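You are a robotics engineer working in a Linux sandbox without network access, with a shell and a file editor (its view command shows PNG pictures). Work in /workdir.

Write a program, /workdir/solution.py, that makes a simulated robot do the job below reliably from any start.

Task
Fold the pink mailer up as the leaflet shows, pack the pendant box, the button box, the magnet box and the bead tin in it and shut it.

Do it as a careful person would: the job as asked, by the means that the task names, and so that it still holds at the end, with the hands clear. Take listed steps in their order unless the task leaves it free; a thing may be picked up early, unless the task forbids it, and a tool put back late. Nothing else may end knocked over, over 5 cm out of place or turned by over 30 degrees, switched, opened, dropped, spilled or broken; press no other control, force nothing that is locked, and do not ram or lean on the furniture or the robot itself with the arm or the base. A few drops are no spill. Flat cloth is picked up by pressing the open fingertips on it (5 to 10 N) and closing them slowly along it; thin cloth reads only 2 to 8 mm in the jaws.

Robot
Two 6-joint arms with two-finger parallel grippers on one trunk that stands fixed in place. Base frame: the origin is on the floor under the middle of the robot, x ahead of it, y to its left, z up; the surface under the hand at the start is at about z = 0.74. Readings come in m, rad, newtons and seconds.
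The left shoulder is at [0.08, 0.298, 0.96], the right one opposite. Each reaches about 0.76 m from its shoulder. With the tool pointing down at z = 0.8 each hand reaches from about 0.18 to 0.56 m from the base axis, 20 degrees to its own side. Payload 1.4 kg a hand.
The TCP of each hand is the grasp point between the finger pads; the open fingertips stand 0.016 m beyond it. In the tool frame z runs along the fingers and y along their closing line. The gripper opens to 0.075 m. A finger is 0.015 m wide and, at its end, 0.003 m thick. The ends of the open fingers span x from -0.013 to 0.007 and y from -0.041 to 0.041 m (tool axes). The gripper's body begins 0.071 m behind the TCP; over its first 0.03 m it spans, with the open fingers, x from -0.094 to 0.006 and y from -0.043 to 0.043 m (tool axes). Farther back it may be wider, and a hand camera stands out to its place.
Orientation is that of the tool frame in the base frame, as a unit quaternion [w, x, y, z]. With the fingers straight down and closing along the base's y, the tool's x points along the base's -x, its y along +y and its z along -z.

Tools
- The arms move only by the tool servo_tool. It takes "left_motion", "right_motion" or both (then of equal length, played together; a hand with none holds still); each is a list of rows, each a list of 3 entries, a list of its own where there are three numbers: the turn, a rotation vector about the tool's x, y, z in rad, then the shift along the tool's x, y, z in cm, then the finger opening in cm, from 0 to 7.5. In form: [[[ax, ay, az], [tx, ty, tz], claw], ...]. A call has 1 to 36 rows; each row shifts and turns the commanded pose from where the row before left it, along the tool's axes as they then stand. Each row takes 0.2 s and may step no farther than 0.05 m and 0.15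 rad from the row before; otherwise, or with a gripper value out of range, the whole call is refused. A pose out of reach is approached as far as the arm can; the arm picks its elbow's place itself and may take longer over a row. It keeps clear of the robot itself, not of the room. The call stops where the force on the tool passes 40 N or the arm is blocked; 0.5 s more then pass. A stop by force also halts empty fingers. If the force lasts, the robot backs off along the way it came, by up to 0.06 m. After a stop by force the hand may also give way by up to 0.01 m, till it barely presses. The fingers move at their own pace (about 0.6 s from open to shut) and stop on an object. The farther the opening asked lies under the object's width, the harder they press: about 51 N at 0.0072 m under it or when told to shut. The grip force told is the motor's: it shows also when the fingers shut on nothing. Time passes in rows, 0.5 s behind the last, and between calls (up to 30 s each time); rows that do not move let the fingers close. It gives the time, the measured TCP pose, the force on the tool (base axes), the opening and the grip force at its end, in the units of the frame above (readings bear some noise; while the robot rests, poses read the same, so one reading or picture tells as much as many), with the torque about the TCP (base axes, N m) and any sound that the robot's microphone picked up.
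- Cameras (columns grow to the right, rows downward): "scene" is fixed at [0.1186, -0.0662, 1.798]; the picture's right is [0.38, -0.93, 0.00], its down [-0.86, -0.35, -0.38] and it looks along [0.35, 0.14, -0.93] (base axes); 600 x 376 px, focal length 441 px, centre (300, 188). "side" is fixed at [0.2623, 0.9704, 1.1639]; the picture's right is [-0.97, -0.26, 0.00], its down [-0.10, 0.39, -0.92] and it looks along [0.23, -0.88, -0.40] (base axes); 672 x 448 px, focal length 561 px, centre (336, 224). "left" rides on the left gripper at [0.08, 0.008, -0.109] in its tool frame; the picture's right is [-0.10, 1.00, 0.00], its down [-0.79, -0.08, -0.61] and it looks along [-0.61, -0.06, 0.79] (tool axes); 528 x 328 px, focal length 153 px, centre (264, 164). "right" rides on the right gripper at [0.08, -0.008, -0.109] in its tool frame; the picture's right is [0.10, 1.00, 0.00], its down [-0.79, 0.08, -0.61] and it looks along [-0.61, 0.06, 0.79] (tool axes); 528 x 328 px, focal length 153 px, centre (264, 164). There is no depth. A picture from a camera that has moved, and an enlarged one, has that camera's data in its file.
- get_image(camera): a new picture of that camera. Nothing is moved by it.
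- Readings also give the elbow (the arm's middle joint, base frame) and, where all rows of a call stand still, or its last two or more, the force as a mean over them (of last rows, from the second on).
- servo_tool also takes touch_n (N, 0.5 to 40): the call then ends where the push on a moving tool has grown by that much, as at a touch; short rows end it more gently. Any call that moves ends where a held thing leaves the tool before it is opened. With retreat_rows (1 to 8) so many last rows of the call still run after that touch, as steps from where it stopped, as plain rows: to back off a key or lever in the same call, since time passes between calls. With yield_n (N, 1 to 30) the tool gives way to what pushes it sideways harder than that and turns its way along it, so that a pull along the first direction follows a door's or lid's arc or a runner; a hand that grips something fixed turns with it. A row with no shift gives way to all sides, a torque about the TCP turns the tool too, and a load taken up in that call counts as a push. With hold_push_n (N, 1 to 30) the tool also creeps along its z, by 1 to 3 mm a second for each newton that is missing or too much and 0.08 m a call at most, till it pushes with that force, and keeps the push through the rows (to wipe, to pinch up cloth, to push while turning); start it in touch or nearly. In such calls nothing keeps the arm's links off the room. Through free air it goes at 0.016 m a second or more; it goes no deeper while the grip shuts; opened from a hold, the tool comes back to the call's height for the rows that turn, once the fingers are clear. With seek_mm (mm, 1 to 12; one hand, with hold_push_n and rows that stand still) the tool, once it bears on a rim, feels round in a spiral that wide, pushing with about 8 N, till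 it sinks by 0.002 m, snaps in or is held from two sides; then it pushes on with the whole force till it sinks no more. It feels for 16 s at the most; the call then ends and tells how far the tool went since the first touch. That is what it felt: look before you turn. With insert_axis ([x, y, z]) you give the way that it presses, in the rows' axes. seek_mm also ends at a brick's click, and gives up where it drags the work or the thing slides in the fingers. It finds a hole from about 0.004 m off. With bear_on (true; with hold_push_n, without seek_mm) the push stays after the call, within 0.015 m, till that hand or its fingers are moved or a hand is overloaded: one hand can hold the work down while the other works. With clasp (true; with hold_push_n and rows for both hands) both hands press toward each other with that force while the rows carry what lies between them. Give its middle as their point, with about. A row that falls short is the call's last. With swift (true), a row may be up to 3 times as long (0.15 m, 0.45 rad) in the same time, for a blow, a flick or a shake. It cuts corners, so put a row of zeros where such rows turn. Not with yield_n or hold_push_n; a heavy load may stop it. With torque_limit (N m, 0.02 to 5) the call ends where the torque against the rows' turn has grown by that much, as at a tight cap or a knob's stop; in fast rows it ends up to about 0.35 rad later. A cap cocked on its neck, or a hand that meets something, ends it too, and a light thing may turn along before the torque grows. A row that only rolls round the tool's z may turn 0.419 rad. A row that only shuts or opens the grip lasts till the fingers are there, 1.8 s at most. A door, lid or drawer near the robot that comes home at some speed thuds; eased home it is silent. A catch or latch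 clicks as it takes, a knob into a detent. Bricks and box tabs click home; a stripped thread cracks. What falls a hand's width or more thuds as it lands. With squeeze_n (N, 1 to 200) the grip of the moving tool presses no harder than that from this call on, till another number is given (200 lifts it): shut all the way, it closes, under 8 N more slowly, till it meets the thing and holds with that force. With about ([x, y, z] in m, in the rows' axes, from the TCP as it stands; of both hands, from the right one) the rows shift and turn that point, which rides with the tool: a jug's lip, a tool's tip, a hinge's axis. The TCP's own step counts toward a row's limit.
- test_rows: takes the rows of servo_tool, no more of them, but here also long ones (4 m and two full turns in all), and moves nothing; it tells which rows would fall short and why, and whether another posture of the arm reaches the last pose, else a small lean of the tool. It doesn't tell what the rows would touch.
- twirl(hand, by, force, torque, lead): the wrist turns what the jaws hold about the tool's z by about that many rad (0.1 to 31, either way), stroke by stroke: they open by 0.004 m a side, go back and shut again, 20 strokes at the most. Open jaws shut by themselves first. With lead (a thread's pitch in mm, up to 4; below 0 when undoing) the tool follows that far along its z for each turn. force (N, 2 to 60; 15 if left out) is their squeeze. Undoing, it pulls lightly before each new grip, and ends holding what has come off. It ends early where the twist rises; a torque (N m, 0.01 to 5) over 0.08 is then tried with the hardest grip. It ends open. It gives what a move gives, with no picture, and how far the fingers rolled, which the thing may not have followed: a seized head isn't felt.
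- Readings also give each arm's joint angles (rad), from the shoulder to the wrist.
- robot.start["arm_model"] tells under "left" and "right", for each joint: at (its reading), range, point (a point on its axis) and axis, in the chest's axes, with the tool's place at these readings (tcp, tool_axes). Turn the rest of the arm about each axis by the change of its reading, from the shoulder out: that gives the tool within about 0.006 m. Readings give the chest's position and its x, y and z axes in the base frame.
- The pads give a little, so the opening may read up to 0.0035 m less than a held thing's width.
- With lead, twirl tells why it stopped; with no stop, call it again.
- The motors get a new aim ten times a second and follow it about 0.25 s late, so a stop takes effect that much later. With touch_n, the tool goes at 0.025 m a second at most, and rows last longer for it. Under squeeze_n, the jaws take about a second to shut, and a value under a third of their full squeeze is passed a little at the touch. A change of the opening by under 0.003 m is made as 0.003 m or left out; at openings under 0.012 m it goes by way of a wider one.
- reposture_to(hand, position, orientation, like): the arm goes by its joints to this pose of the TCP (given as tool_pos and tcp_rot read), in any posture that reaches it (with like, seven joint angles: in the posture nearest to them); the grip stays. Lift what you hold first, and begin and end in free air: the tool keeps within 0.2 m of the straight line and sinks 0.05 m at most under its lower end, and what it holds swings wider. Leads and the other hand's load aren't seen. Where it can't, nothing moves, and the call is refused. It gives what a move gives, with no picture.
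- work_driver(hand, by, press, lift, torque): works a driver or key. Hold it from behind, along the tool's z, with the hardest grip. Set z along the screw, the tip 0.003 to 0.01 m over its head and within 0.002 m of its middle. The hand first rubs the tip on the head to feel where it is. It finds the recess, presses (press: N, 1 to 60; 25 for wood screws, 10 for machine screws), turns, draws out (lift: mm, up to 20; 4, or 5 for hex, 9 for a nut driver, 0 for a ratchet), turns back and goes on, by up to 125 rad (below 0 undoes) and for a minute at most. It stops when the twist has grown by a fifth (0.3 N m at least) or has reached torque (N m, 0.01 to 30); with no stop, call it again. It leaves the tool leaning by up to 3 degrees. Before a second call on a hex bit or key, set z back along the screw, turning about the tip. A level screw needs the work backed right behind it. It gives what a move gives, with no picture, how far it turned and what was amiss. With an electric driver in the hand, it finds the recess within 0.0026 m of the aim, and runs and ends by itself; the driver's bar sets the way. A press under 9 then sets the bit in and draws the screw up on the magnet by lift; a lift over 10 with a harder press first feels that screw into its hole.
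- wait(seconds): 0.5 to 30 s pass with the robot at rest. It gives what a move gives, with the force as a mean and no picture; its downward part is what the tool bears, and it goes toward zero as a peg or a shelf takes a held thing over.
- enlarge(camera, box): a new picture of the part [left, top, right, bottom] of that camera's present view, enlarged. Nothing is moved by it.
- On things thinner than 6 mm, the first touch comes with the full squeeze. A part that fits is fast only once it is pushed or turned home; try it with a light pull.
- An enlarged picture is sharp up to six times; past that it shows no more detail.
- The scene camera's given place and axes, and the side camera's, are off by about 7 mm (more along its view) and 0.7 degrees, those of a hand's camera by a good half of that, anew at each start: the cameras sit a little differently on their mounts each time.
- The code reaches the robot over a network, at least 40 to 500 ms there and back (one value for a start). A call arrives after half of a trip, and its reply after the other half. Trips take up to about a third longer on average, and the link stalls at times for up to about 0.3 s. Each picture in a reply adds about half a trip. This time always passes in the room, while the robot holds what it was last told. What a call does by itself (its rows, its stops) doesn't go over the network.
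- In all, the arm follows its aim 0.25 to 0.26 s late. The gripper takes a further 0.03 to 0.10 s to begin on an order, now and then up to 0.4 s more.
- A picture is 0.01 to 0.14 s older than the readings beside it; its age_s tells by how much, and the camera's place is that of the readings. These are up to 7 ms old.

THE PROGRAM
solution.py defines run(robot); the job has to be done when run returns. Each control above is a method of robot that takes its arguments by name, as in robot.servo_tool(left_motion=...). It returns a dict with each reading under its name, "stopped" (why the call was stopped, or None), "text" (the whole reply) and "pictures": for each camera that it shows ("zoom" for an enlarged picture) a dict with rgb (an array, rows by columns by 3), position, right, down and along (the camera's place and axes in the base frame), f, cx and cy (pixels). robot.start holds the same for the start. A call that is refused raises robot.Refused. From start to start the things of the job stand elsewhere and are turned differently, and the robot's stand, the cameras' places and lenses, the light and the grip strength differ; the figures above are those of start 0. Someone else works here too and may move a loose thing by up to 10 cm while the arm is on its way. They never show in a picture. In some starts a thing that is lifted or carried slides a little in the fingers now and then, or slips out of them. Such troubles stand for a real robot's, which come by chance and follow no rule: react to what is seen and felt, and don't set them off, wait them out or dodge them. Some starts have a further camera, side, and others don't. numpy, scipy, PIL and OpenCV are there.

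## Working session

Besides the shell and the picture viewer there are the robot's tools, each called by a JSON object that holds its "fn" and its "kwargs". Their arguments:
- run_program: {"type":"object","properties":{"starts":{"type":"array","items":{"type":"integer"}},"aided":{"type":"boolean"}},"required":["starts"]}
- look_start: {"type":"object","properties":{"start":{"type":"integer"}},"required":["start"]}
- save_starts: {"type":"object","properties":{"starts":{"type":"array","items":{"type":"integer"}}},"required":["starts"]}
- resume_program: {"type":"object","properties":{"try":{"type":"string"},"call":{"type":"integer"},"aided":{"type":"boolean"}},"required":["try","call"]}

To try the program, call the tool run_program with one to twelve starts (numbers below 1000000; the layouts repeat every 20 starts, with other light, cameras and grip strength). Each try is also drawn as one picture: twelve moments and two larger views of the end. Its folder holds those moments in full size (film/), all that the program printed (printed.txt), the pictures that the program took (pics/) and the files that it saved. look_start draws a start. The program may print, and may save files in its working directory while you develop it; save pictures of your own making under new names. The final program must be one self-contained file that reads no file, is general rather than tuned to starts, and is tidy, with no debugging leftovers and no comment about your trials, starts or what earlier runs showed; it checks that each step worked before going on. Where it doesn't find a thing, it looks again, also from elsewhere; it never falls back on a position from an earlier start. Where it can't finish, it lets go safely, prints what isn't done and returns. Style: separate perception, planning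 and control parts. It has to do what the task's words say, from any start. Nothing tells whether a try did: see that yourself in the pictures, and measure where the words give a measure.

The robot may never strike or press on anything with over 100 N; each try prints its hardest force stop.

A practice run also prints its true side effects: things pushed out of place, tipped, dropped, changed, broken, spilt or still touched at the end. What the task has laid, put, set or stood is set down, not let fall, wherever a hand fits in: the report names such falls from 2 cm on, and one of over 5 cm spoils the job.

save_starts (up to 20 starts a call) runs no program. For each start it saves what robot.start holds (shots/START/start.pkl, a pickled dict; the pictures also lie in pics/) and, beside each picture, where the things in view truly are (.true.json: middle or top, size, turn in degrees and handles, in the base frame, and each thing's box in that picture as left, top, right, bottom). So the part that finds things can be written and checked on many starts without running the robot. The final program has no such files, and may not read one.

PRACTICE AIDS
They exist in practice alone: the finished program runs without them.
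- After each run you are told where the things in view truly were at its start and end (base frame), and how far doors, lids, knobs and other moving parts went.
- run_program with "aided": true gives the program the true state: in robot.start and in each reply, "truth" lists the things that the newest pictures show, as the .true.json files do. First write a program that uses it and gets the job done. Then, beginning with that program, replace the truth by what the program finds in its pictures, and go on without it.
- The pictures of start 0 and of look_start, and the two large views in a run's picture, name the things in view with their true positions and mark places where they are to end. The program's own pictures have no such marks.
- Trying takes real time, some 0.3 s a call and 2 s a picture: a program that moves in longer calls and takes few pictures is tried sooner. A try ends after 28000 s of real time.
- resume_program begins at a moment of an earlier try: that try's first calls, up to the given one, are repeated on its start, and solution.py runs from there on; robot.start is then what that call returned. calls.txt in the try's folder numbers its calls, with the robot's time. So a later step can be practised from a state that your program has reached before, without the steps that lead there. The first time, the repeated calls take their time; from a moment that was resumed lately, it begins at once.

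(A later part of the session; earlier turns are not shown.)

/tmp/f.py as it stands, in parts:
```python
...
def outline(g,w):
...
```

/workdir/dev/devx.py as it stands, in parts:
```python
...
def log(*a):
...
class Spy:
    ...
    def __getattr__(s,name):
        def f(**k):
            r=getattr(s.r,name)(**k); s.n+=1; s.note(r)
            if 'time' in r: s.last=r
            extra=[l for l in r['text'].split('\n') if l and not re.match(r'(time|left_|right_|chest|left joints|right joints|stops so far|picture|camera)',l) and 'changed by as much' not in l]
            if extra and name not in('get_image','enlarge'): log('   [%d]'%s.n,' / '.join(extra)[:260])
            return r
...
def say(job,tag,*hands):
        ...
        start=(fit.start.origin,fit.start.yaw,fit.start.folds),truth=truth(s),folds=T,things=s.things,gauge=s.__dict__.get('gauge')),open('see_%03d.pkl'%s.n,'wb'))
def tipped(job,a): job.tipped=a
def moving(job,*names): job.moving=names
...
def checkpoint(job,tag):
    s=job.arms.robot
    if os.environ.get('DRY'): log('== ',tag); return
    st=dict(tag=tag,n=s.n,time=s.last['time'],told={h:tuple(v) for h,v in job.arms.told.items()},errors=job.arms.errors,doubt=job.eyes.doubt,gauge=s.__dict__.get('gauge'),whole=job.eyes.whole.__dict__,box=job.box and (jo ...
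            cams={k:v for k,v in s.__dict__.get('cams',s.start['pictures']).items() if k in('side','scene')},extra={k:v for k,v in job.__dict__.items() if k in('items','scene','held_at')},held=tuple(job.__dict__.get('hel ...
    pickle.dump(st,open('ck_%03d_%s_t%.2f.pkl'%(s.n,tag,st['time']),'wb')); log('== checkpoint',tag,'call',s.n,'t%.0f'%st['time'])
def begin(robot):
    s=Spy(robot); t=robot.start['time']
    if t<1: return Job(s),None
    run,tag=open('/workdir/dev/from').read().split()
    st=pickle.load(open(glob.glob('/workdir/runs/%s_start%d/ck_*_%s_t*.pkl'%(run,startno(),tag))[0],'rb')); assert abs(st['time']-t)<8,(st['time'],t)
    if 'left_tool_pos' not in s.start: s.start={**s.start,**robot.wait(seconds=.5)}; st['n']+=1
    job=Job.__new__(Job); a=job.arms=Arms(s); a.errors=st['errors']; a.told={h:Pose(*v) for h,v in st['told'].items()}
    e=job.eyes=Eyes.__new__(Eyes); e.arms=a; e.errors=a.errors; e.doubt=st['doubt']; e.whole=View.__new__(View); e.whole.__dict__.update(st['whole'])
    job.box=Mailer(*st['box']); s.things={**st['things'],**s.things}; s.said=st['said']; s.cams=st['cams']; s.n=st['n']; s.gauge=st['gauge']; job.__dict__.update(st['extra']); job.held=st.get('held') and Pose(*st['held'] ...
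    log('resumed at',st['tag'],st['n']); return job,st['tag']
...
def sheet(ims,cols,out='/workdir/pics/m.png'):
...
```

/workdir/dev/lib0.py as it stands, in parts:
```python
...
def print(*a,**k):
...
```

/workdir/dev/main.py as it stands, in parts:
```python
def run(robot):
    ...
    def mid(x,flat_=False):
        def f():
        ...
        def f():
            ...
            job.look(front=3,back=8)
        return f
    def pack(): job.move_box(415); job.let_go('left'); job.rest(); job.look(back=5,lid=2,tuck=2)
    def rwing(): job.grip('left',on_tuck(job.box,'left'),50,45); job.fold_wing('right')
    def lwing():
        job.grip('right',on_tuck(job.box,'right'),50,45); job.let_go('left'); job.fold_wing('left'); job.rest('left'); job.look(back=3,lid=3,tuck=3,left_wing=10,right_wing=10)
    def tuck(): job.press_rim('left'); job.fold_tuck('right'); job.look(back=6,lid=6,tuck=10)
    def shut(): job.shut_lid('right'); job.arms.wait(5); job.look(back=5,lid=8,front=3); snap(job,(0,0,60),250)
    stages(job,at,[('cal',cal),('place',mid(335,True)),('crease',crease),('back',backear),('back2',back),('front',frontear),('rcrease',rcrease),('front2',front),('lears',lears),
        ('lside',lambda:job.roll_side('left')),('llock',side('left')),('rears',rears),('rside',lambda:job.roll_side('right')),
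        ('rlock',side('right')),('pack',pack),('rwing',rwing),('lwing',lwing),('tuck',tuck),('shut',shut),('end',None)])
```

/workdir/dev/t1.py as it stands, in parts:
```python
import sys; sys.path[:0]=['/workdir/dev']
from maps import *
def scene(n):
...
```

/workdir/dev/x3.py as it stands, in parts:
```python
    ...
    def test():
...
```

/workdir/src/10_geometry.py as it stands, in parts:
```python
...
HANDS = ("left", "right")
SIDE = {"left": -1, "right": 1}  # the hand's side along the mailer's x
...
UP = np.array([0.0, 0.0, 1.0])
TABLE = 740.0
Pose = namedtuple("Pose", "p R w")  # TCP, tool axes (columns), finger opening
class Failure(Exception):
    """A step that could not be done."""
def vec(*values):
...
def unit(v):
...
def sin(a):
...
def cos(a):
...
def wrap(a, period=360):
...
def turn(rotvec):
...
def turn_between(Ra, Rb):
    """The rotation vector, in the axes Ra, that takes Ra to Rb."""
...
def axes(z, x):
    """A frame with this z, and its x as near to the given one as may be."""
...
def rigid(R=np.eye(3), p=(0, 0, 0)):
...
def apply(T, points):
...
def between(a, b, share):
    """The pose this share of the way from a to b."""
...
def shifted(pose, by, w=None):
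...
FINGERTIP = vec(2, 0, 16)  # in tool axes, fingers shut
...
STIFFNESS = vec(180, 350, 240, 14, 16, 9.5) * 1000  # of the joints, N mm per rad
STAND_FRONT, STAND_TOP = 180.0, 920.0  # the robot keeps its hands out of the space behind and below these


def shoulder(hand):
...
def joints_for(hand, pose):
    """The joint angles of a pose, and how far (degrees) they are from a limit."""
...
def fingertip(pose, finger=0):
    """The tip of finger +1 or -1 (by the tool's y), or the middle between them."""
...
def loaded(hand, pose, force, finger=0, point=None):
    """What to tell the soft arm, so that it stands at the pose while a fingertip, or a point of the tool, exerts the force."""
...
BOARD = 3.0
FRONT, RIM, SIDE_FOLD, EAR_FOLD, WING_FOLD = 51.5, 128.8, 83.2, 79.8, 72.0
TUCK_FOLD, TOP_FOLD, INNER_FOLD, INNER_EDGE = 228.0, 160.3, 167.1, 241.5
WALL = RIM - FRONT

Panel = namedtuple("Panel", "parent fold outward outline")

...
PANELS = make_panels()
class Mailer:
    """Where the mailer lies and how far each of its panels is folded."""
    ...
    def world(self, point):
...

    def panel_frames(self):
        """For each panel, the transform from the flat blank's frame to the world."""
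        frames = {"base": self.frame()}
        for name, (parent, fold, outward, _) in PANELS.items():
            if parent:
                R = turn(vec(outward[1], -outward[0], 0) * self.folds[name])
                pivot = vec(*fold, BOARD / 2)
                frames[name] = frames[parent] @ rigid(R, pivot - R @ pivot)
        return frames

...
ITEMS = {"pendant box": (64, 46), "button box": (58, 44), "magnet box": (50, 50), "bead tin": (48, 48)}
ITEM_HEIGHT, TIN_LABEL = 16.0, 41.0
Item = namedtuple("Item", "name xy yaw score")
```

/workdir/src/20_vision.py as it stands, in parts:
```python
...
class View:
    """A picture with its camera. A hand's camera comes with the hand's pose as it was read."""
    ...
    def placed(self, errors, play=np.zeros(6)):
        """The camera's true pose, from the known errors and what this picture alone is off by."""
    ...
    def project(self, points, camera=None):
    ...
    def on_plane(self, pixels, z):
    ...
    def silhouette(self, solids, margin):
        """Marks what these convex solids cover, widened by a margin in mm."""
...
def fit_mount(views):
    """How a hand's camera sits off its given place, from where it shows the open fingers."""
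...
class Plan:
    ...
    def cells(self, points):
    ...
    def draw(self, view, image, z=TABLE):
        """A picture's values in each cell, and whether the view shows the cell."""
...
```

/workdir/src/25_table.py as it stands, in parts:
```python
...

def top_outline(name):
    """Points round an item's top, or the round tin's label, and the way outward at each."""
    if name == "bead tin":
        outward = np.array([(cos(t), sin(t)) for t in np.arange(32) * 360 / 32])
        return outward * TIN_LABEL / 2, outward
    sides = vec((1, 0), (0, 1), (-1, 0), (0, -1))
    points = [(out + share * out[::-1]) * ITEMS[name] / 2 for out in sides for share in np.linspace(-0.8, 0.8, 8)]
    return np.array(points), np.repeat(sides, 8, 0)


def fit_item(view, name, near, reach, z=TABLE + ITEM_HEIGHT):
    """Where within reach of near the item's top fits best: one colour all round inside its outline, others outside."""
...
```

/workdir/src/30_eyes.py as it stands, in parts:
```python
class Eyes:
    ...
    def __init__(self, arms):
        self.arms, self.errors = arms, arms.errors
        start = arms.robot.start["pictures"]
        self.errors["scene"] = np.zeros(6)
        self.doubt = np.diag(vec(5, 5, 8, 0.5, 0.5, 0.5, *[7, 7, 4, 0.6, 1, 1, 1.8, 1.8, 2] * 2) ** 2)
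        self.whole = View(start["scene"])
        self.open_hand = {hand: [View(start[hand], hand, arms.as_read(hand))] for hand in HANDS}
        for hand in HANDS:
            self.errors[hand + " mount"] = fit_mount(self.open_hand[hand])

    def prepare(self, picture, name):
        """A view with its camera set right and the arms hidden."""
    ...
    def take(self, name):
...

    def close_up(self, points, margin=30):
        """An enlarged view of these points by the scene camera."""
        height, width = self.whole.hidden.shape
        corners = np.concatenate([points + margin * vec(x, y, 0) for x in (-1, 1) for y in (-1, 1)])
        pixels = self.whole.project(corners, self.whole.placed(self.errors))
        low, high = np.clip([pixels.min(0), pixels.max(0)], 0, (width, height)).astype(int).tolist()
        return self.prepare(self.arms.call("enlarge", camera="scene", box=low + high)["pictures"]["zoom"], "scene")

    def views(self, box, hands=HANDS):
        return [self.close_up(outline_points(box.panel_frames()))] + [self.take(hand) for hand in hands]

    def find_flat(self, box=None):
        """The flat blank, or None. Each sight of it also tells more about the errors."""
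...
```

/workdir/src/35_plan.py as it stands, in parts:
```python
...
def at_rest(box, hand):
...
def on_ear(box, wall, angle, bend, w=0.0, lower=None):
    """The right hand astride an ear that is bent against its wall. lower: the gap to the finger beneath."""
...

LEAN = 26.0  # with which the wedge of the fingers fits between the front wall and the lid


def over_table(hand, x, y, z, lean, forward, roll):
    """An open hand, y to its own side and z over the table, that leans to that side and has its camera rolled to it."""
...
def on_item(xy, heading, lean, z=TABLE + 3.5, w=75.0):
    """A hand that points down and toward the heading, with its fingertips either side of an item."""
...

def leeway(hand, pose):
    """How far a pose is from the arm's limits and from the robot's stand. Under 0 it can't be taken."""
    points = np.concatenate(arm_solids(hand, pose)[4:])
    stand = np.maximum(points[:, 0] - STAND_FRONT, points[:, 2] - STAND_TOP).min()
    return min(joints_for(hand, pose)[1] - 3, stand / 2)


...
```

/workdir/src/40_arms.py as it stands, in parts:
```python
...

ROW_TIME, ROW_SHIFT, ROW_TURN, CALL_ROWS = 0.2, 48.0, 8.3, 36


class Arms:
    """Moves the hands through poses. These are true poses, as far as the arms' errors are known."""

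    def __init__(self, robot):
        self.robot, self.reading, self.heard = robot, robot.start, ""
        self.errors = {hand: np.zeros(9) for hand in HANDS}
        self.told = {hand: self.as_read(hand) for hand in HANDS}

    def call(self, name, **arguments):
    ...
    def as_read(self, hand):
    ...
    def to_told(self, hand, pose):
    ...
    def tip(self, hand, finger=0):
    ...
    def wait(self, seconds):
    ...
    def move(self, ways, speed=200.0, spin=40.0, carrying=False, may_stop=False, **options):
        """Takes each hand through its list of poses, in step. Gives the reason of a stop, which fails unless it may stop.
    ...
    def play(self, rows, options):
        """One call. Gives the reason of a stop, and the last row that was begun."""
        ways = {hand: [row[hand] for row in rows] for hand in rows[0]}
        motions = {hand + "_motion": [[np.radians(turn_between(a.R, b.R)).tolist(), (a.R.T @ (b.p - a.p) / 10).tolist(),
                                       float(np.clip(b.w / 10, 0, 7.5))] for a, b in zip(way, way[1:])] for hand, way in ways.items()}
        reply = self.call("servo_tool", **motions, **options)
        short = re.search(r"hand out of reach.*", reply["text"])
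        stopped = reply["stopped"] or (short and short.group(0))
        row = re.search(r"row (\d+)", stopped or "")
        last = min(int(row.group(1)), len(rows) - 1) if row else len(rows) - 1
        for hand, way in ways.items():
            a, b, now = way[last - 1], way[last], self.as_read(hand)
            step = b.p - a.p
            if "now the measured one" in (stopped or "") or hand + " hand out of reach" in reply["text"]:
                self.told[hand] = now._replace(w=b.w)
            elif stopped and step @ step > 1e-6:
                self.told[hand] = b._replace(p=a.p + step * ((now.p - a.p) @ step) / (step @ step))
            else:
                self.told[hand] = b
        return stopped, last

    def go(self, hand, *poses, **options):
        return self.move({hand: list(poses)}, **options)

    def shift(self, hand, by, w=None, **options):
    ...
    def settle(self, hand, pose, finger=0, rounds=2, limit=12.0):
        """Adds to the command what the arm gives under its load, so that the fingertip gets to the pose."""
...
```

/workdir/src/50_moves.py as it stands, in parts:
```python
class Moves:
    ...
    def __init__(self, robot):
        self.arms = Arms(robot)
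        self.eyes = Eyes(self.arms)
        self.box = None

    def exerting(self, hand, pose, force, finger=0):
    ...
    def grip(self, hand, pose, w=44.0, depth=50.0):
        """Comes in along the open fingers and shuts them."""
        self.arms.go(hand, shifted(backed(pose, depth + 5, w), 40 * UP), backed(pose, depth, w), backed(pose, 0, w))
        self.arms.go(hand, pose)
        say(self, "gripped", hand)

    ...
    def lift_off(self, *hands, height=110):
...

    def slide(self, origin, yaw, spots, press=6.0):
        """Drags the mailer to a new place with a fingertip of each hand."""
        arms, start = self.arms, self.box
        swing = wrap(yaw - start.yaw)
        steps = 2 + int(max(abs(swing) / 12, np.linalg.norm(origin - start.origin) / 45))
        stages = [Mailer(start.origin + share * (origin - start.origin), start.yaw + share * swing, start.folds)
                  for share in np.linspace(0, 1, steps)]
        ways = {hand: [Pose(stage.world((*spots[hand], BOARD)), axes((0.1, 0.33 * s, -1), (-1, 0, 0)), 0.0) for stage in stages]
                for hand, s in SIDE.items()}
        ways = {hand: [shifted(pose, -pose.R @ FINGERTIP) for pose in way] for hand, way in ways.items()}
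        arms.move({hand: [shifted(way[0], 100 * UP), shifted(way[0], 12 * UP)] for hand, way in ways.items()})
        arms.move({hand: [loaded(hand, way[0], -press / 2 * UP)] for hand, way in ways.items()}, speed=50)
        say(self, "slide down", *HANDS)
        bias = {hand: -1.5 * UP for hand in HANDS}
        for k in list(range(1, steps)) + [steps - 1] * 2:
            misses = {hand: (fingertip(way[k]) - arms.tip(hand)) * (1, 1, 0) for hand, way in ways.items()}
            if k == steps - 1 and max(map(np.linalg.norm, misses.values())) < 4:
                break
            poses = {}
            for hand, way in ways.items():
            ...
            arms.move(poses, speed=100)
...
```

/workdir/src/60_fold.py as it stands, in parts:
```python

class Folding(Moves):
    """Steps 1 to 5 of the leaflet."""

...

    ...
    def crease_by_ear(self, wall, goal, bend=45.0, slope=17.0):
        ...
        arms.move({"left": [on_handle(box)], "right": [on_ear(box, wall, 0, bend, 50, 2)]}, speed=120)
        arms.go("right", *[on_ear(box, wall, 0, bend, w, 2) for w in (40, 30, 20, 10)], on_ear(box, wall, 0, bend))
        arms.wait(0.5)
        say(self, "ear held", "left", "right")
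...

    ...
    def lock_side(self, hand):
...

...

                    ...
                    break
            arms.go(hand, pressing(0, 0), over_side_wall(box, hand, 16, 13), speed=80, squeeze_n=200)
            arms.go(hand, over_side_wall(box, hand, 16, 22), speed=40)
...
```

```bash
cd /workdir && python3 - <<'E'
p='src/10_geometry.py'; s=open(p).read()
s=s.replace("STAND_FRONT, STAND_TOP = 180.0, 920.0  # the robot keeps its hands out of the space behind and below these\n","")
s=s.replace('''    def panel_frames(self):''','''    def corners(self):
        """The corners of each panel, in the world."""
        frames = self.panel_frames()
        return [apply(frames[name], np.pad(panel.outline, ((0, 0), (0, 1)))) for name, panel in PANELS.items()]

    def panel_frames(self):''')
s=s.replace("WALL = RIM - FRONT\n","WALL = RIM - FRONT\nHUB = vec(0, 47, 0)  # the flat blank needs the least room when it turns about this point\n")
open(p,'w').write(s)

p='src/25_table.py'; s=open(p).read()
b=s.index("def top_outline")
s='''

class TableMap(Plan):
    """What a view of the scene camera tells about the table round the mailer."""

    def __init__(self, view, box):
        super().__init__(4.0)
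        self.x, self.y = np.moveaxis(self.places, -1, 0)
        colour, self.shown = self.draw(view, view.colour)
        mailer = self.draw(view, view.silhouette(box.corners(), 8))[0] > 0
        self.taken = ndimage.binary_opening((self.unlike_wood(colour, self.shown & ~mailer, box) > 1) & self.shown & ~mailer)
        blobs, count = ndimage.label(ndimage.binary_fill_holes(self.taken) & self.shown & ~mailer)
        areas = np.bincount(blobs.ravel()) * self.cell**2
        self.spots = [spot for k in range(1, count + 1) if 700 < areas[k] < 9000 for spot in self.middles(blobs == k)]
        fixed = self.taken & (areas[blobs] >= 9000) & (np.abs(self.y) < 200)
        self.front = np.max(self.x[fixed & (self.x < box.origin[0])], initial=100)
        self.back = np.min(self.x[fixed & (self.x > box.origin[0])], initial=900)

    def unlike_wood(self, colour, shown, box):
        """Over 1 where a cell's colour is not the table's, which is fitted outward from the mailer. Shade counts little."""
        x, y = (self.x - box.origin[0] - 40) / 400, (self.y - box.origin[1]) / 400
        terms = np.stack([np.ones_like(x), x, y, x * x, x * y, y * y], -1)
        wood = np.median(colour[shown & (np.abs(x) < 0.35) & (np.abs(y) < 1.1)], 0)
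        for reach in (0.4, 0.5, 0.7, 1, 1, 1):
            light = (colour - wood).mean(-1)
            tint = np.linalg.norm(colour - wood - light[..., None], axis=-1)
            unlike = np.linalg.norm([tint / 0.09, np.maximum(light, 0) / 0.25, np.minimum(light, 0) / 0.7], axis=0)
            bare = shown & (unlike < 0.8) & (light > -0.25) & (np.abs(x) < reach) & (np.abs(y) < 1.4)
            wood = terms @ np.linalg.lstsq(terms[bare], colour[bare], rcond=None)[0]
        return unlike

    def middles(self, blob):
        """The middle of each thing in a blob."""
        depth = ndimage.distance_transform_edt(blob) * self.cell
        while depth.max() > 11:
            spot = self.places[np.unravel_index(depth.argmax(), depth.shape)]
            depth[np.linalg.norm(self.places - spot, axis=-1) < 42] = 0
            yield spot


'''+s[b:]
open(p,'w').write(s)

p='src/30_eyes.py'; s=open(p).read()
a=s.index("    def close_up(self"); b=s.index("    def views(self")
s=s[:a]+'''    def close_up(self, points, margin=30, name="scene"):
        """An enlarged view of these points."""
        whole = self.whole[name]
        height, width = whole.hidden.shape
        camera = whole.placed(self.errors)
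        if name in HANDS:
            now = self.arms.pose(name)
            camera = rigid(now.R, now.p) @ np.linalg.inv(rigid(whole.pose.R, whole.pose.p)) @ whole.given
        pixels = whole.project(np.concatenate([points + margin * vec(x, y, 0) for x in (-1, 1) for y in (-1, 1)]), camera)
        low = np.clip(pixels.min(0), 0, (width - 20, height - 20))
        high = np.clip(pixels.max(0), low + 20, (width, height))
        return self.prepare(self.arms.call("enlarge", camera=name, box=np.r_[low, high].astype(int).tolist())["pictures"]["zoom"], name)

'''+s[b:]
s=s.replace('''        self.whole = View(start["scene"])
        self.open_hand = {hand: [View(start[hand], hand, arms.as_read(hand))] for hand in HANDS}
        for hand in HANDS:
            self.errors[hand + " mount"] = fit_mount(self.open_hand[hand])
''','''        self.whole = {"scene": View(start["scene"])}
        for hand in HANDS:
            self.whole[hand] = View(start[hand], hand, arms.as_read(hand))
            self.errors[hand + " mount"] = fit_mount([self.whole[hand]])
''')
s+='''
    def identify(self, near, reach=20, camera="scene", z=TABLE + ITEM_HEIGHT):
        """The item that lies within reach of a place, or None."""
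        view = self.close_up(vec(*near, z)[None], reach + 50, camera)
        fits = [fit_item(view, name, near, reach, z) for name in ITEMS]
        seen_item(self, view, fits)
        best = max(fits, key=lambda item: item.score)
        return best if best.score > 0.55 else None

    def scan_table(self, box):
        """A map of the table, and the items that show on it."""
        view = self.take("scene")
        table, items = TableMap(view, box), {}
        for spot in table.spots:
            near = view.on_plane(view.project(vec(*spot, TABLE)), TABLE + ITEM_HEIGHT)[:2]
            item = table.front < near[0] < 830 and self.identify(near)
            if item and item.score > items.get(item.name, item._replace(score=0)).score:
                items[item.name] = item
        return table, items
'''
open(p,'w').write(s)

p='src/35_plan.py'; s=open(p).read()
a=s.index("def leeway(hand, pose):")
s=s[:a]+'''def bearing(hand, xy):
    return np.degrees(np.arctan2(*(xy - shoulder(hand)[:2])[::-1]))


def grasps(hand, item, others, leans):
    """The ways to take an item, as heading, lean and width, the handiest first."""
    outward, ways = bearing(hand, item.xy), []
    for k in range(12 if item.name == "bead tin" else 4):
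        heading = wrap(outward + 30 * k if item.name == "bead tin" else item.yaw + 90 * k)
        width = ITEMS[item.name][1 - k % 2]
        for lean in leans:
            pose = on_item(item.xy, heading, lean)
            leeway = min(joints_for(hand, shifted(pose, z * UP))[1] for z in (0, HOVER))
            gap = min([np.linalg.norm(fingertip(pose, finger)[:2] - other.xy) for finger in (1, -1) for other in others] + [50])
            if leeway > 3:
                cost = abs(wrap(heading - outward)) / 45 + (width - 44) / 16 + abs(lean - LEAN) / 15 + max(13 - leeway, 0) / 5 + (50 - gap) / 4
                ways.append((cost, heading, lean, width))
    return [way[1:] for way in sorted(ways)]


def slide_stages(start, goal, count):
    """The flat blank on its way, turning about its hub."""
    stages = []
    for share in np.linspace(0, 1, count):
        yaw = start.yaw + share * wrap(goal.yaw - start.yaw)
        hub = start.world(HUB) + share * (goal.world(HUB) - start.world(HUB))
        stages.append(Mailer(hub - turn(yaw * UP) @ HUB, yaw, start.folds))
    return stages


def next_stroke(box, goal):
    """As far toward the goal as the hands can turn the blank at one go."""
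    swing = wrap(goal.yaw - box.yaw)
    yaw = box.yaw + swing / np.ceil(abs(swing) / 50 + 1e-6)
    return Mailer(goal.world(HUB) - turn(yaw * UP) @ HUB, yaw, box.folds)


def finger_spot(hand, stages, edge):
    """The point of the blank by which a hand best drags it through these stages."""
    grid = np.stack(np.meshgrid(np.arange(-230, 231, 10.0), np.arange(-120, 291, 10.0)), -1).reshape(-1, 2)
    spots = vec(*[(*p, BOARD) for p in grid if any(cv2.pointPolygonTest(panel.outline.astype(np.float32), tuple(p), True) > 11 for panel in PANELS.values())])
    places = np.array([stage.world(spots) for stage in stages])
    ideal = np.array([(min(stage.world(HUB)[0], 400), stage.world(HUB)[1] - 150 * SIDE[hand]) for stage in stages])
    awkward = np.linalg.norm(places[..., :2] - ideal[:, None], axis=-1) + 4 * np.maximum(max(edge + 30, 280) - places[..., 0], 0)
    return spots[awkward.max(0).argmin()]


def clearance(table, box, goal):
    """For each cell of the map, its distance from where the mailer passes or the hands work on it."""
    used = (np.abs(table.y) < 315).astype(np.uint8)
    for _ in range(4):
        for stage in slide_stages(box, next_stroke(box, goal), 12):
            for corners in stage.corners():
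                cv2.fillPoly(used, [np.transpose(table.cells(corners[:, :2])[::-1]).astype(np.int32)], 1)
        box = stage
    return ndimage.distance_transform_edt(used == 0) * table.cell


def parking_spot(table, clear, hand, item, others):
    """A bare place at the hand's side, out of the mailer's way."""
    def distance(xy):
        return np.linalg.norm(table.places - xy, axis=-1)

    bare = table.shown & ~table.taken
    for thing in [item] + others:
        bare |= distance(thing.seen_at) < 50
    room = np.min([ndimage.distance_transform_edt(bare) * table.cell - 50, clear - 60] + [distance(other.xy) - 105 for other in others], 0)
    return table.places[np.unravel_index((distance((440, -380 * SIDE[hand])) + 10 * np.maximum(-room, 0)).argmin(), room.shape)]
'''
s=s.replace("    for thing in [item] + others:\n        bare |= distance(thing.seen_at) < 50\n","").replace("bare = table.shown & ~table.taken","bare = table.shown & ~table.taken | np.any([distance(spot) < 50 for spot in table.spots], 0)").replace("def parking_spot(table, clear, hand, item, others)","def parking_spot(table, clear, hand, others)")
s=s.replace("between the front wall and the lid\n","between the front wall and the lid\nHOVER = 50.0\nLOOKOUTS = ((230, 500, 200, 0, 0, 30), (260, 110, 150, 25, 0, 70), (420, 460, 170, 0, 10, 0))\n")
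open(p,'w').write(s)

p='src/40_arms.py'; s=open(p).read()
s=s.replace('''        motions = {hand + "_motion": [[np.radians(turn_between(a.R, b.R)).tolist(), (a.R.T @ (b.p - a.p) / 10).tolist(),
                                       float(np.clip(b.w / 10, 0, 7.5))] for a, b in zip(way, way[1:])] for hand, way in ways.items()}
        reply = self.call("servo_tool", **motions, **options)
''','''        reply = self.call("servo_tool", **{hand + "_motion": as_rows(way) for hand, way in ways.items()}, **options)
''')
s=s.replace('''class Arms:''','''def as_rows(way):
    return [[np.radians(turn_between(a.R, b.R)).tolist(), (a.R.T @ (b.p - a.p) / 10).tolist(), float(np.clip(b.w / 10, 0, 7.5))]
            for a, b in zip(way, way[1:])]


class Arms:''')
s=s.replace('''    def go(self, hand''','''    def can_go(self, hand, *poses):
        """Whether the arm would get through these poses, by the robot's own test."""
        way = [self.told[hand]] + [self.to_told(hand, pose) for pose in poses]
        way = way[:1] + [between(a, b, share) for a, b in zip(way, way[1:]) for share in (0.25, 0.5, 0.75, 1)]
        return "fall short" not in self.call("test_rows", **{hand + "_motion": as_rows(way)})["text"]

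    def go(self, hand''')
open(p,'w').write(s)

p='src/50_moves.py'; s=open(p).read()
a=s.index("    def slide(self"); b=s.index("        ways = {hand: [shifted(pose, -pose.R @ FINGERTIP)")
s=s[:a]+'''    def slide(self, goal, press=6.0):
        """Drags the flat blank to a new place with a fingertip of each hand."""
        arms, start = self.arms, self.box
        steps = 2 + int(max(abs(wrap(goal.yaw - start.yaw)) / 12, np.linalg.norm(goal.origin - start.origin) / 45))
        stages = slide_stages(start, goal, steps)
        spots = {hand: finger_spot(hand, stages, self.table.front) for hand in HANDS}
        ways = {hand: [Pose(stage.world(spots[hand]), axes((0.1, 0.33 * s, -1), (-1, 0, 0)), 0.0) for stage in stages]
                for hand, s in SIDE.items()}
'''+s[b:]
s=s.replace("        self.box = None\n","        self.box = self.table = None\n        self.items = {}\n")
open(p,'w').write(s)
E
cat > src/55_pack.py <<'E'


class Packing(Moves):
    """Finds the items, puts them aside and stacks them in the mailer."""

    def find_items(self, *names):
        """Looks over the table, with the arms out of the way, till all of these have been seen."""
        missing = set(names)
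        for lookout in LOOKOUTS:
            self.arms.move({hand: [over_table(hand, *lookout)] for hand in HANDS})
            table, items = self.eyes.scan_table(self.box)
            self.table = self.table or table
            self.items.update(items)
            missing -= set(items)
            if not missing:
                return
        raise Failure("could not find the " + " or the ".join(sorted(missing)))

    def others(self, name):
        return [item for item in self.items.values() if item.name != name]

    def reach_for(self, hand, item, leans):
        """Brings the open hand over an item. Gives the grasp, or None if there is none."""
        for heading, lean, width in grasps(hand, item, self.others(item.name), leans):
            pose = on_item(item.xy, heading, lean)
            way = [shifted(pose, z * UP) for z in (HOVER + 60, HOVER)]
            if self.arms.can_go(hand, *way, pose, shifted(pose, (-8, 0, -2))):
                self.arms.go(hand, *way)
                return heading, lean, width
        return None

    def drag_nearer(self, hand, item):
        """Pulls an item that no grasp reaches toward the middle of the hand's range, with a fingertip on its top."""
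        arms, s = self.arms, SIDE[hand]
        outward = turn(bearing(hand, item.xy) * UP)
        pull = 60 * unit(vec(430, -330 * s, 0) - (*item.xy, 0))
        for lean in (20, 0, 35, 50):
            R = outward @ axes((sin(lean), 0, -cos(lean)), (0, -s, 0))
            pose = Pose(vec(*item.xy, TABLE + ITEM_HEIGHT) + pull / 8 - R @ FINGERTIP, R, 0.0)
            way = [shifted(pose, 60 * UP), shifted(pose, 10 * UP)]
            if arms.can_go(hand, *way, pose, shifted(pose, pull)):
                arms.go(hand, *way)
                arms.go(hand, loaded(hand, pose, -5 * UP), loaded(hand, shifted(pose, pull), pull / 30 - 5 * UP), speed=50)
                say(self, "dragged", hand)
                self.lift_off(hand)
                return
        raise Failure("the %s lies out of reach" % item.name)

    def pick(self, name, leans):
        """Takes an item, where the hand's own camera shows it. Gives the hand and the grasp, or None if it needs other leans."""
        arms = self.arms
        for _ in range(6):
            item = self.items[name]
            hand = "left" if item.xy[1] > 0 else "right"
            grasp = self.reach_for(hand, item, leans)
            if not grasp and len(leans) == 1:
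                return None
            if grasp:
                seen = self.eyes.identify(item.xy, 25, hand)
                if seen and seen.name == name:
                    self.items[name] = seen
                    heading, lean, width = grasp
                    swing = 0 if name == "bead tin" else wrap(seen.yaw - item.yaw, 90 if name == "magnet box" else 180)
                    if abs(swing) > 12 or np.linalg.norm(seen.xy - item.xy) > 12:
                        continue
                    if self.close_on(hand, on_item(seen.xy, heading + swing, lean), width):
                        return hand, heading + swing, lean, width
                arms.shift(hand, 80 * UP)
            else:
                self.drag_nearer(hand, item)
            self.find_items(name)
        raise Failure("could not take hold of the " + name)

    def close_on(self, hand, pose, width):
        arms = self.arms
        arms.go(hand, shifted(pose, 22 * UP))
        arms.settle(hand, shifted(pose, 22 * UP))
        stopped = arms.shift(hand, -22 * UP, touch_n=10, may_stop=True)
        say(self, "down", hand)
        if not stopped or arms.tip(hand)[2] < TABLE + 8:
            arms.shift(hand, 0 * UP, w=0, squeeze_n=ITEM_SQUEEZE)
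            say(self, "closed on %d" % width, hand)
            if self.holds(hand, width):
                return True
        arms.shift(hand, 0 * UP, w=75)
        arms.shift(hand, HOVER * UP)
        return False

    def holds(self, hand, width):
        return -5 < self.arms.as_read(hand).w - width < 3

    def bring(self, hand, width, *poses, **options):
        """Carries the item through these poses. Tells whether it is still in the fingers."""
        stopped = self.arms.go(hand, *poses, carrying=True, may_stop=True, **options)
        say(self, "brought", hand)
        if stopped and "left the tool" not in stopped and "touch_n" not in options:
            raise Failure("a move was stopped: " + stopped)
        return self.holds(hand, width) and "left the tool" not in (stopped or "")

    def release(self, hand, width, height):
        w = min(width + 12, 75)
        self.arms.go(hand, self.arms.pose(hand)._replace(w=w))
        self.arms.shift(hand, height * UP, speed=150)

    def park(self, name, clear):
        """Sets an item down at the side, where it is out of the way and easy to take."""
        arms = self.arms
        for _ in range(4):
            hand, heading, lean, width = self.pick(name, (LEAN, 32, 38, 13, 0, -7))
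            item, z = self.items[name], arms.tip(hand)[2]
            spot = parking_spot(self.table, clear, hand, self.others(name))
            swing = wrap(bearing(hand, spot) - bearing(hand, item.xy))
            for swing in (swing, 0, -heading):
                way = [on_item(xy, heading + a, lean, z + up, 0) for xy, a, up in ((item.xy, 0, 28), (spot, swing, 28), (spot, swing, 6), (spot, swing, -2))]
                if arms.can_go(hand, *way):
                    break
            done = self.bring(hand, width, *way[:3], speed=150) and self.bring(hand, width, way[3], touch_n=5)
            self.release(hand, width, 100)
            if done:
                self.items[name] = item._replace(xy=spot, yaw=item.yaw + swing)
                return
            self.find_items(name)
        raise Failure("could not put the %s aside" % name)
E
cat > src/80_job.py <<'E'


class Job(Closing):
    def survey(self):
        """Looks at the flat blank from several postures, which shows the errors of arms and cameras."""
        stations = ((330, 300, 170, 5, 0, 0), (420, 250, 90, 35, 10, 0), (300, 130, 110, 5, 25, 70), (450, 130, 120, 15, 0, 80),
                    (320, 200, 70, 20, 15, 20))
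        for station in stations:
            self.arms.move({hand: [over_table(hand, *station)] for hand in HANDS})
            self.box = self.eyes.find_flat(self.box)

    def first_place(self):
        """Where the flat blank is worked on: on the table, and short of what stands behind."""
        return Mailer((min(max(335, self.table.front + 50), self.table.back - 318), 0, TABLE), -90)

    def clear_table(self):
        self.find_items(*ITEMS)
        log("table", self.table.front, self.table.back)
        clear = clearance(self.table, self.box, self.first_place())
        for name in ITEMS:
            if clear[self.table.cells(self.items[name].xy)] < 50:
                self.park(name, clear)
                hand = "left" if self.items[name].xy[1] > 0 else "right"

    def place_blank(self):
        goal = self.first_place()
        for _ in range(9):
            self.arms.move({hand: [at_rest(goal, hand)] for hand in HANDS})
            self.box = self.eyes.find_flat(self.box)
            if np.linalg.norm(self.box.origin - goal.origin) < 10 and abs(wrap(self.box.yaw - goal.yaw)) < 3:
                return
            self.slide(next_stroke(self.box, goal))
        raise Failure("could not slide the blank into place")
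E
python3 - <<'E'
p='/workdir/src/60_fold.py'; s=open(p).read(); s=s.replace("class Folding(Moves)","class Folding(Packing)"); open(p,'w').write(s)
p='/workdir/src/40_arms.py'; s=open(p).read(); s=s.replace("= 0.2, 48.0, 8.3, 36\n","= 0.2, 48.0, 8.3, 36\nITEM_SQUEEZE, FULL_SQUEEZE = 25, 200\n"); open(p,'w').write(s)
p='/workdir/src/50_moves.py'; s=open(p).read(); s=s.replace("        self.arms.go(hand, pose)\n        say(self, \"gripped\"","        self.arms.go(hand, pose, squeeze_n=FULL_SQUEEZE)\n        say(self, \"gripped\""); open(p,'w').write(s)
p='/workdir/src/60_fold.py'; s=open(p).read(); s=s.replace("on_ear(box, wall, 0, bend))\n        arms.wait(0.5)","on_ear(box, wall, 0, bend), squeeze_n=FULL_SQUEEZE)\n        arms.wait(0.5)").replace("squeeze_n=200","squeeze_n=FULL_SQUEEZE"); open(p,'w').write(s)
p='/workdir/dev/devx.py'; s=open(p).read()
s=s.replace("def tipped(job,a)",'''def seen_item(eyes,view,fits):
    s=eyes.arms.robot; b=max(fits,key=lambda i:i.score); t=s.fresh.get(b.name) or s.things.get(b.name); o='   item %d %s %s (%.0f,%.0f,%.0f) '%(s.n,view.name,b.name[:3],*b.xy,b.yaw)+' '.join('%.2f'%f.score for f in fits)
    if t:
        G=s.__dict__.get('gauge',np.eye(4)); c=apply(G,np.array(t['centre'])*1000); o+=' miss %s'%(c[:2]-b.xy)
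        if b.name!='bead tin': o+=' %.0f'%wrap(t['yaw']+np.degrees(np.arctan2(G[1,0],G[0,0]))-b.yaw,90)
    log(o); v=view
    pickle.dump(dict(views=[dict(rgb=v.rgb.astype(np.uint8),f=v.f,centre=v.centre,given=v.given,name=v.name,pose=v.pose and tuple(v.pose),hidden=np.packbits(v.hidden))],errors=eyes.errors,start=((0,0,0),0),fits=[tuple(f) for f in fits],things=s.things,gauge=s.__dict__.get('gauge')),open('item_%03d.pkl'%s.n,'wb'))
def tipped(job,a)''')
s=s.replace("whole=job.eyes.whole.__dict__,","whole={k:{**v.__dict__,'pose':v.pose and tuple(v.pose),'rgb':0,'pink':0,'colour':0} for k,v in job.eyes.whole.items()},table=job.table and job.table.__dict__,items={k:tuple(v) for k,v in job.items.items()},")
s=s.replace("if k in('items','scene','held_at')","if k in('scene','held_at')")
s=s.replace("e.whole=View.__new__(View); e.whole.__dict__.update(st['whole'])","e.whole={k:revive(View,{**v,'pose':v['pose'] and Pose(*v['pose'])}) for k,v in st['whole'].items()}; job.table=st['table'] and revive(TableMap,st['table']); job.items={k:Item(*v) for k,v in st['items'].items()}")
s=s.replace("def begin(robot):","def revive(c,d):\n    o=c.__new__(c); o.__dict__.update(d); return o\ndef begin(robot):")
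s=s.replace("name not in('get_image','enlarge')","name not in('get_image','enlarge','test_rows')")
open(p,'w').write(s)
p='/workdir/dev/main.py'; s=open(p).read()
s=s.replace("('place',mid(335,True))","('clear',job.clear_table),('place',job.place_blank)")
open(p,'w').write(s)
E
echo crease > dev/stop; dev/mk.sh; cat > dev/t4.py <<'E'
import sys,time; sys.path[:0]=['/workdir/dev']
from t1 import *
ims=[]
for n in range(20):
    v,b,T=scene(n); t=TableMap(v,b); goal=Mailer((min(max(335,t.front+50),t.back-318),0,740),-90); t0=time.time(); clear=clearance(t,b,goal)
    I={k:Item(k,np.array(T[k]['centre'][:2])*1000,T[k]['yaw'],1) for k in ITEMS}; t.shown|=(t.x>t.front)&(np.abs(t.y-50)<520)
    img=np.zeros(t.x.shape+(3,),np.uint8); img[t.taken]=(0,200,200); img[~t.shown]=(120,40,0); img[clear==0]+=np.array([40,40,50],np.uint8)
    P=lambda xy:tuple(int(k) for k in t.cells(xy)[::-1])
    for sp in t.spots: cv2.circle(img,P(sp),2,(0,0,255),-1)
    for k,it in I.items():
        cv2.circle(img,P(it.xy),8,(0,255,0),1)
        if clear[t.cells(it.xy)]<50:
            sp=parking_spot(t,clear,'left' if it.xy[1]>0 else 'right',[j for j in I.values() if j.name!=k]); cv2.line(img,P(it.xy),P(sp),(255,255,255)); cv2.circle(img,P(sp),8,(255,0,255),1); I[k]=it._replace(xy=sp)
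    o=''
    while abs(wrap(b.yaw+90))>.1:
        st=slide_stages(b,next_stroke(b,goal),5)
        for h in HANDS:
            sp=finger_spot(h,st,t.front); cv2.polylines(img,[np.array([P(s.world(sp)[:2]) for s in st])],False,(255,255,0))
        b=st[-1]
    print(n,t.front,t.back,goal.origin[0],len(t.spots),'%.1fs'%(time.time()-t0),end=' | ')
    img=np.ascontiguousarray(img[::-1,::-1]); cv2.putText(img,str(n),(5,20),0,.6,(0,0,255),2); ims.append(img)
sheet(ims,4)
E
python3 dev/t4.py
```

```text
0 224.0 736.0 335.0 19 0.2s | 1 164.0 656.0 335.0 8 0.2s | 2 256.0 760.0 335.0 10 0.4s | 3 212.0 680.0 335.0 6 0.2s | 4 220.0 736.0 335.0 14 0.4s | 5 252.0 744.0 335.0 10 0.2s | 6 168.0 648.0 330.0 7 0.2s | 7 204.0 720.0 335.0 7 0.2s | 8 240.0 744.0 335.0 5 0.2s | 9 172.0 660.0 335.0 7 0.1s | 10 316.0 804.0 366.0 13 0.3s | 11 188.0 608.0 290.0 8 0.3s | 12 180.0 660.0 335.0 6 0.2s | 13 140.0 644.0 326.0 3 0.2s | 14 268.0 760.0 335.0 8 0.2s | 15 252.0 772.0 335.0 4 0.2s | 16 228.0 724.0 335.0 5 0.2s | 17 212.0 708.0 335.0 4 0.2s | 18 256.0 760.0 335.0 11 0.2s | 19 228.0 732.0 335.0 4 0.4s | 
```

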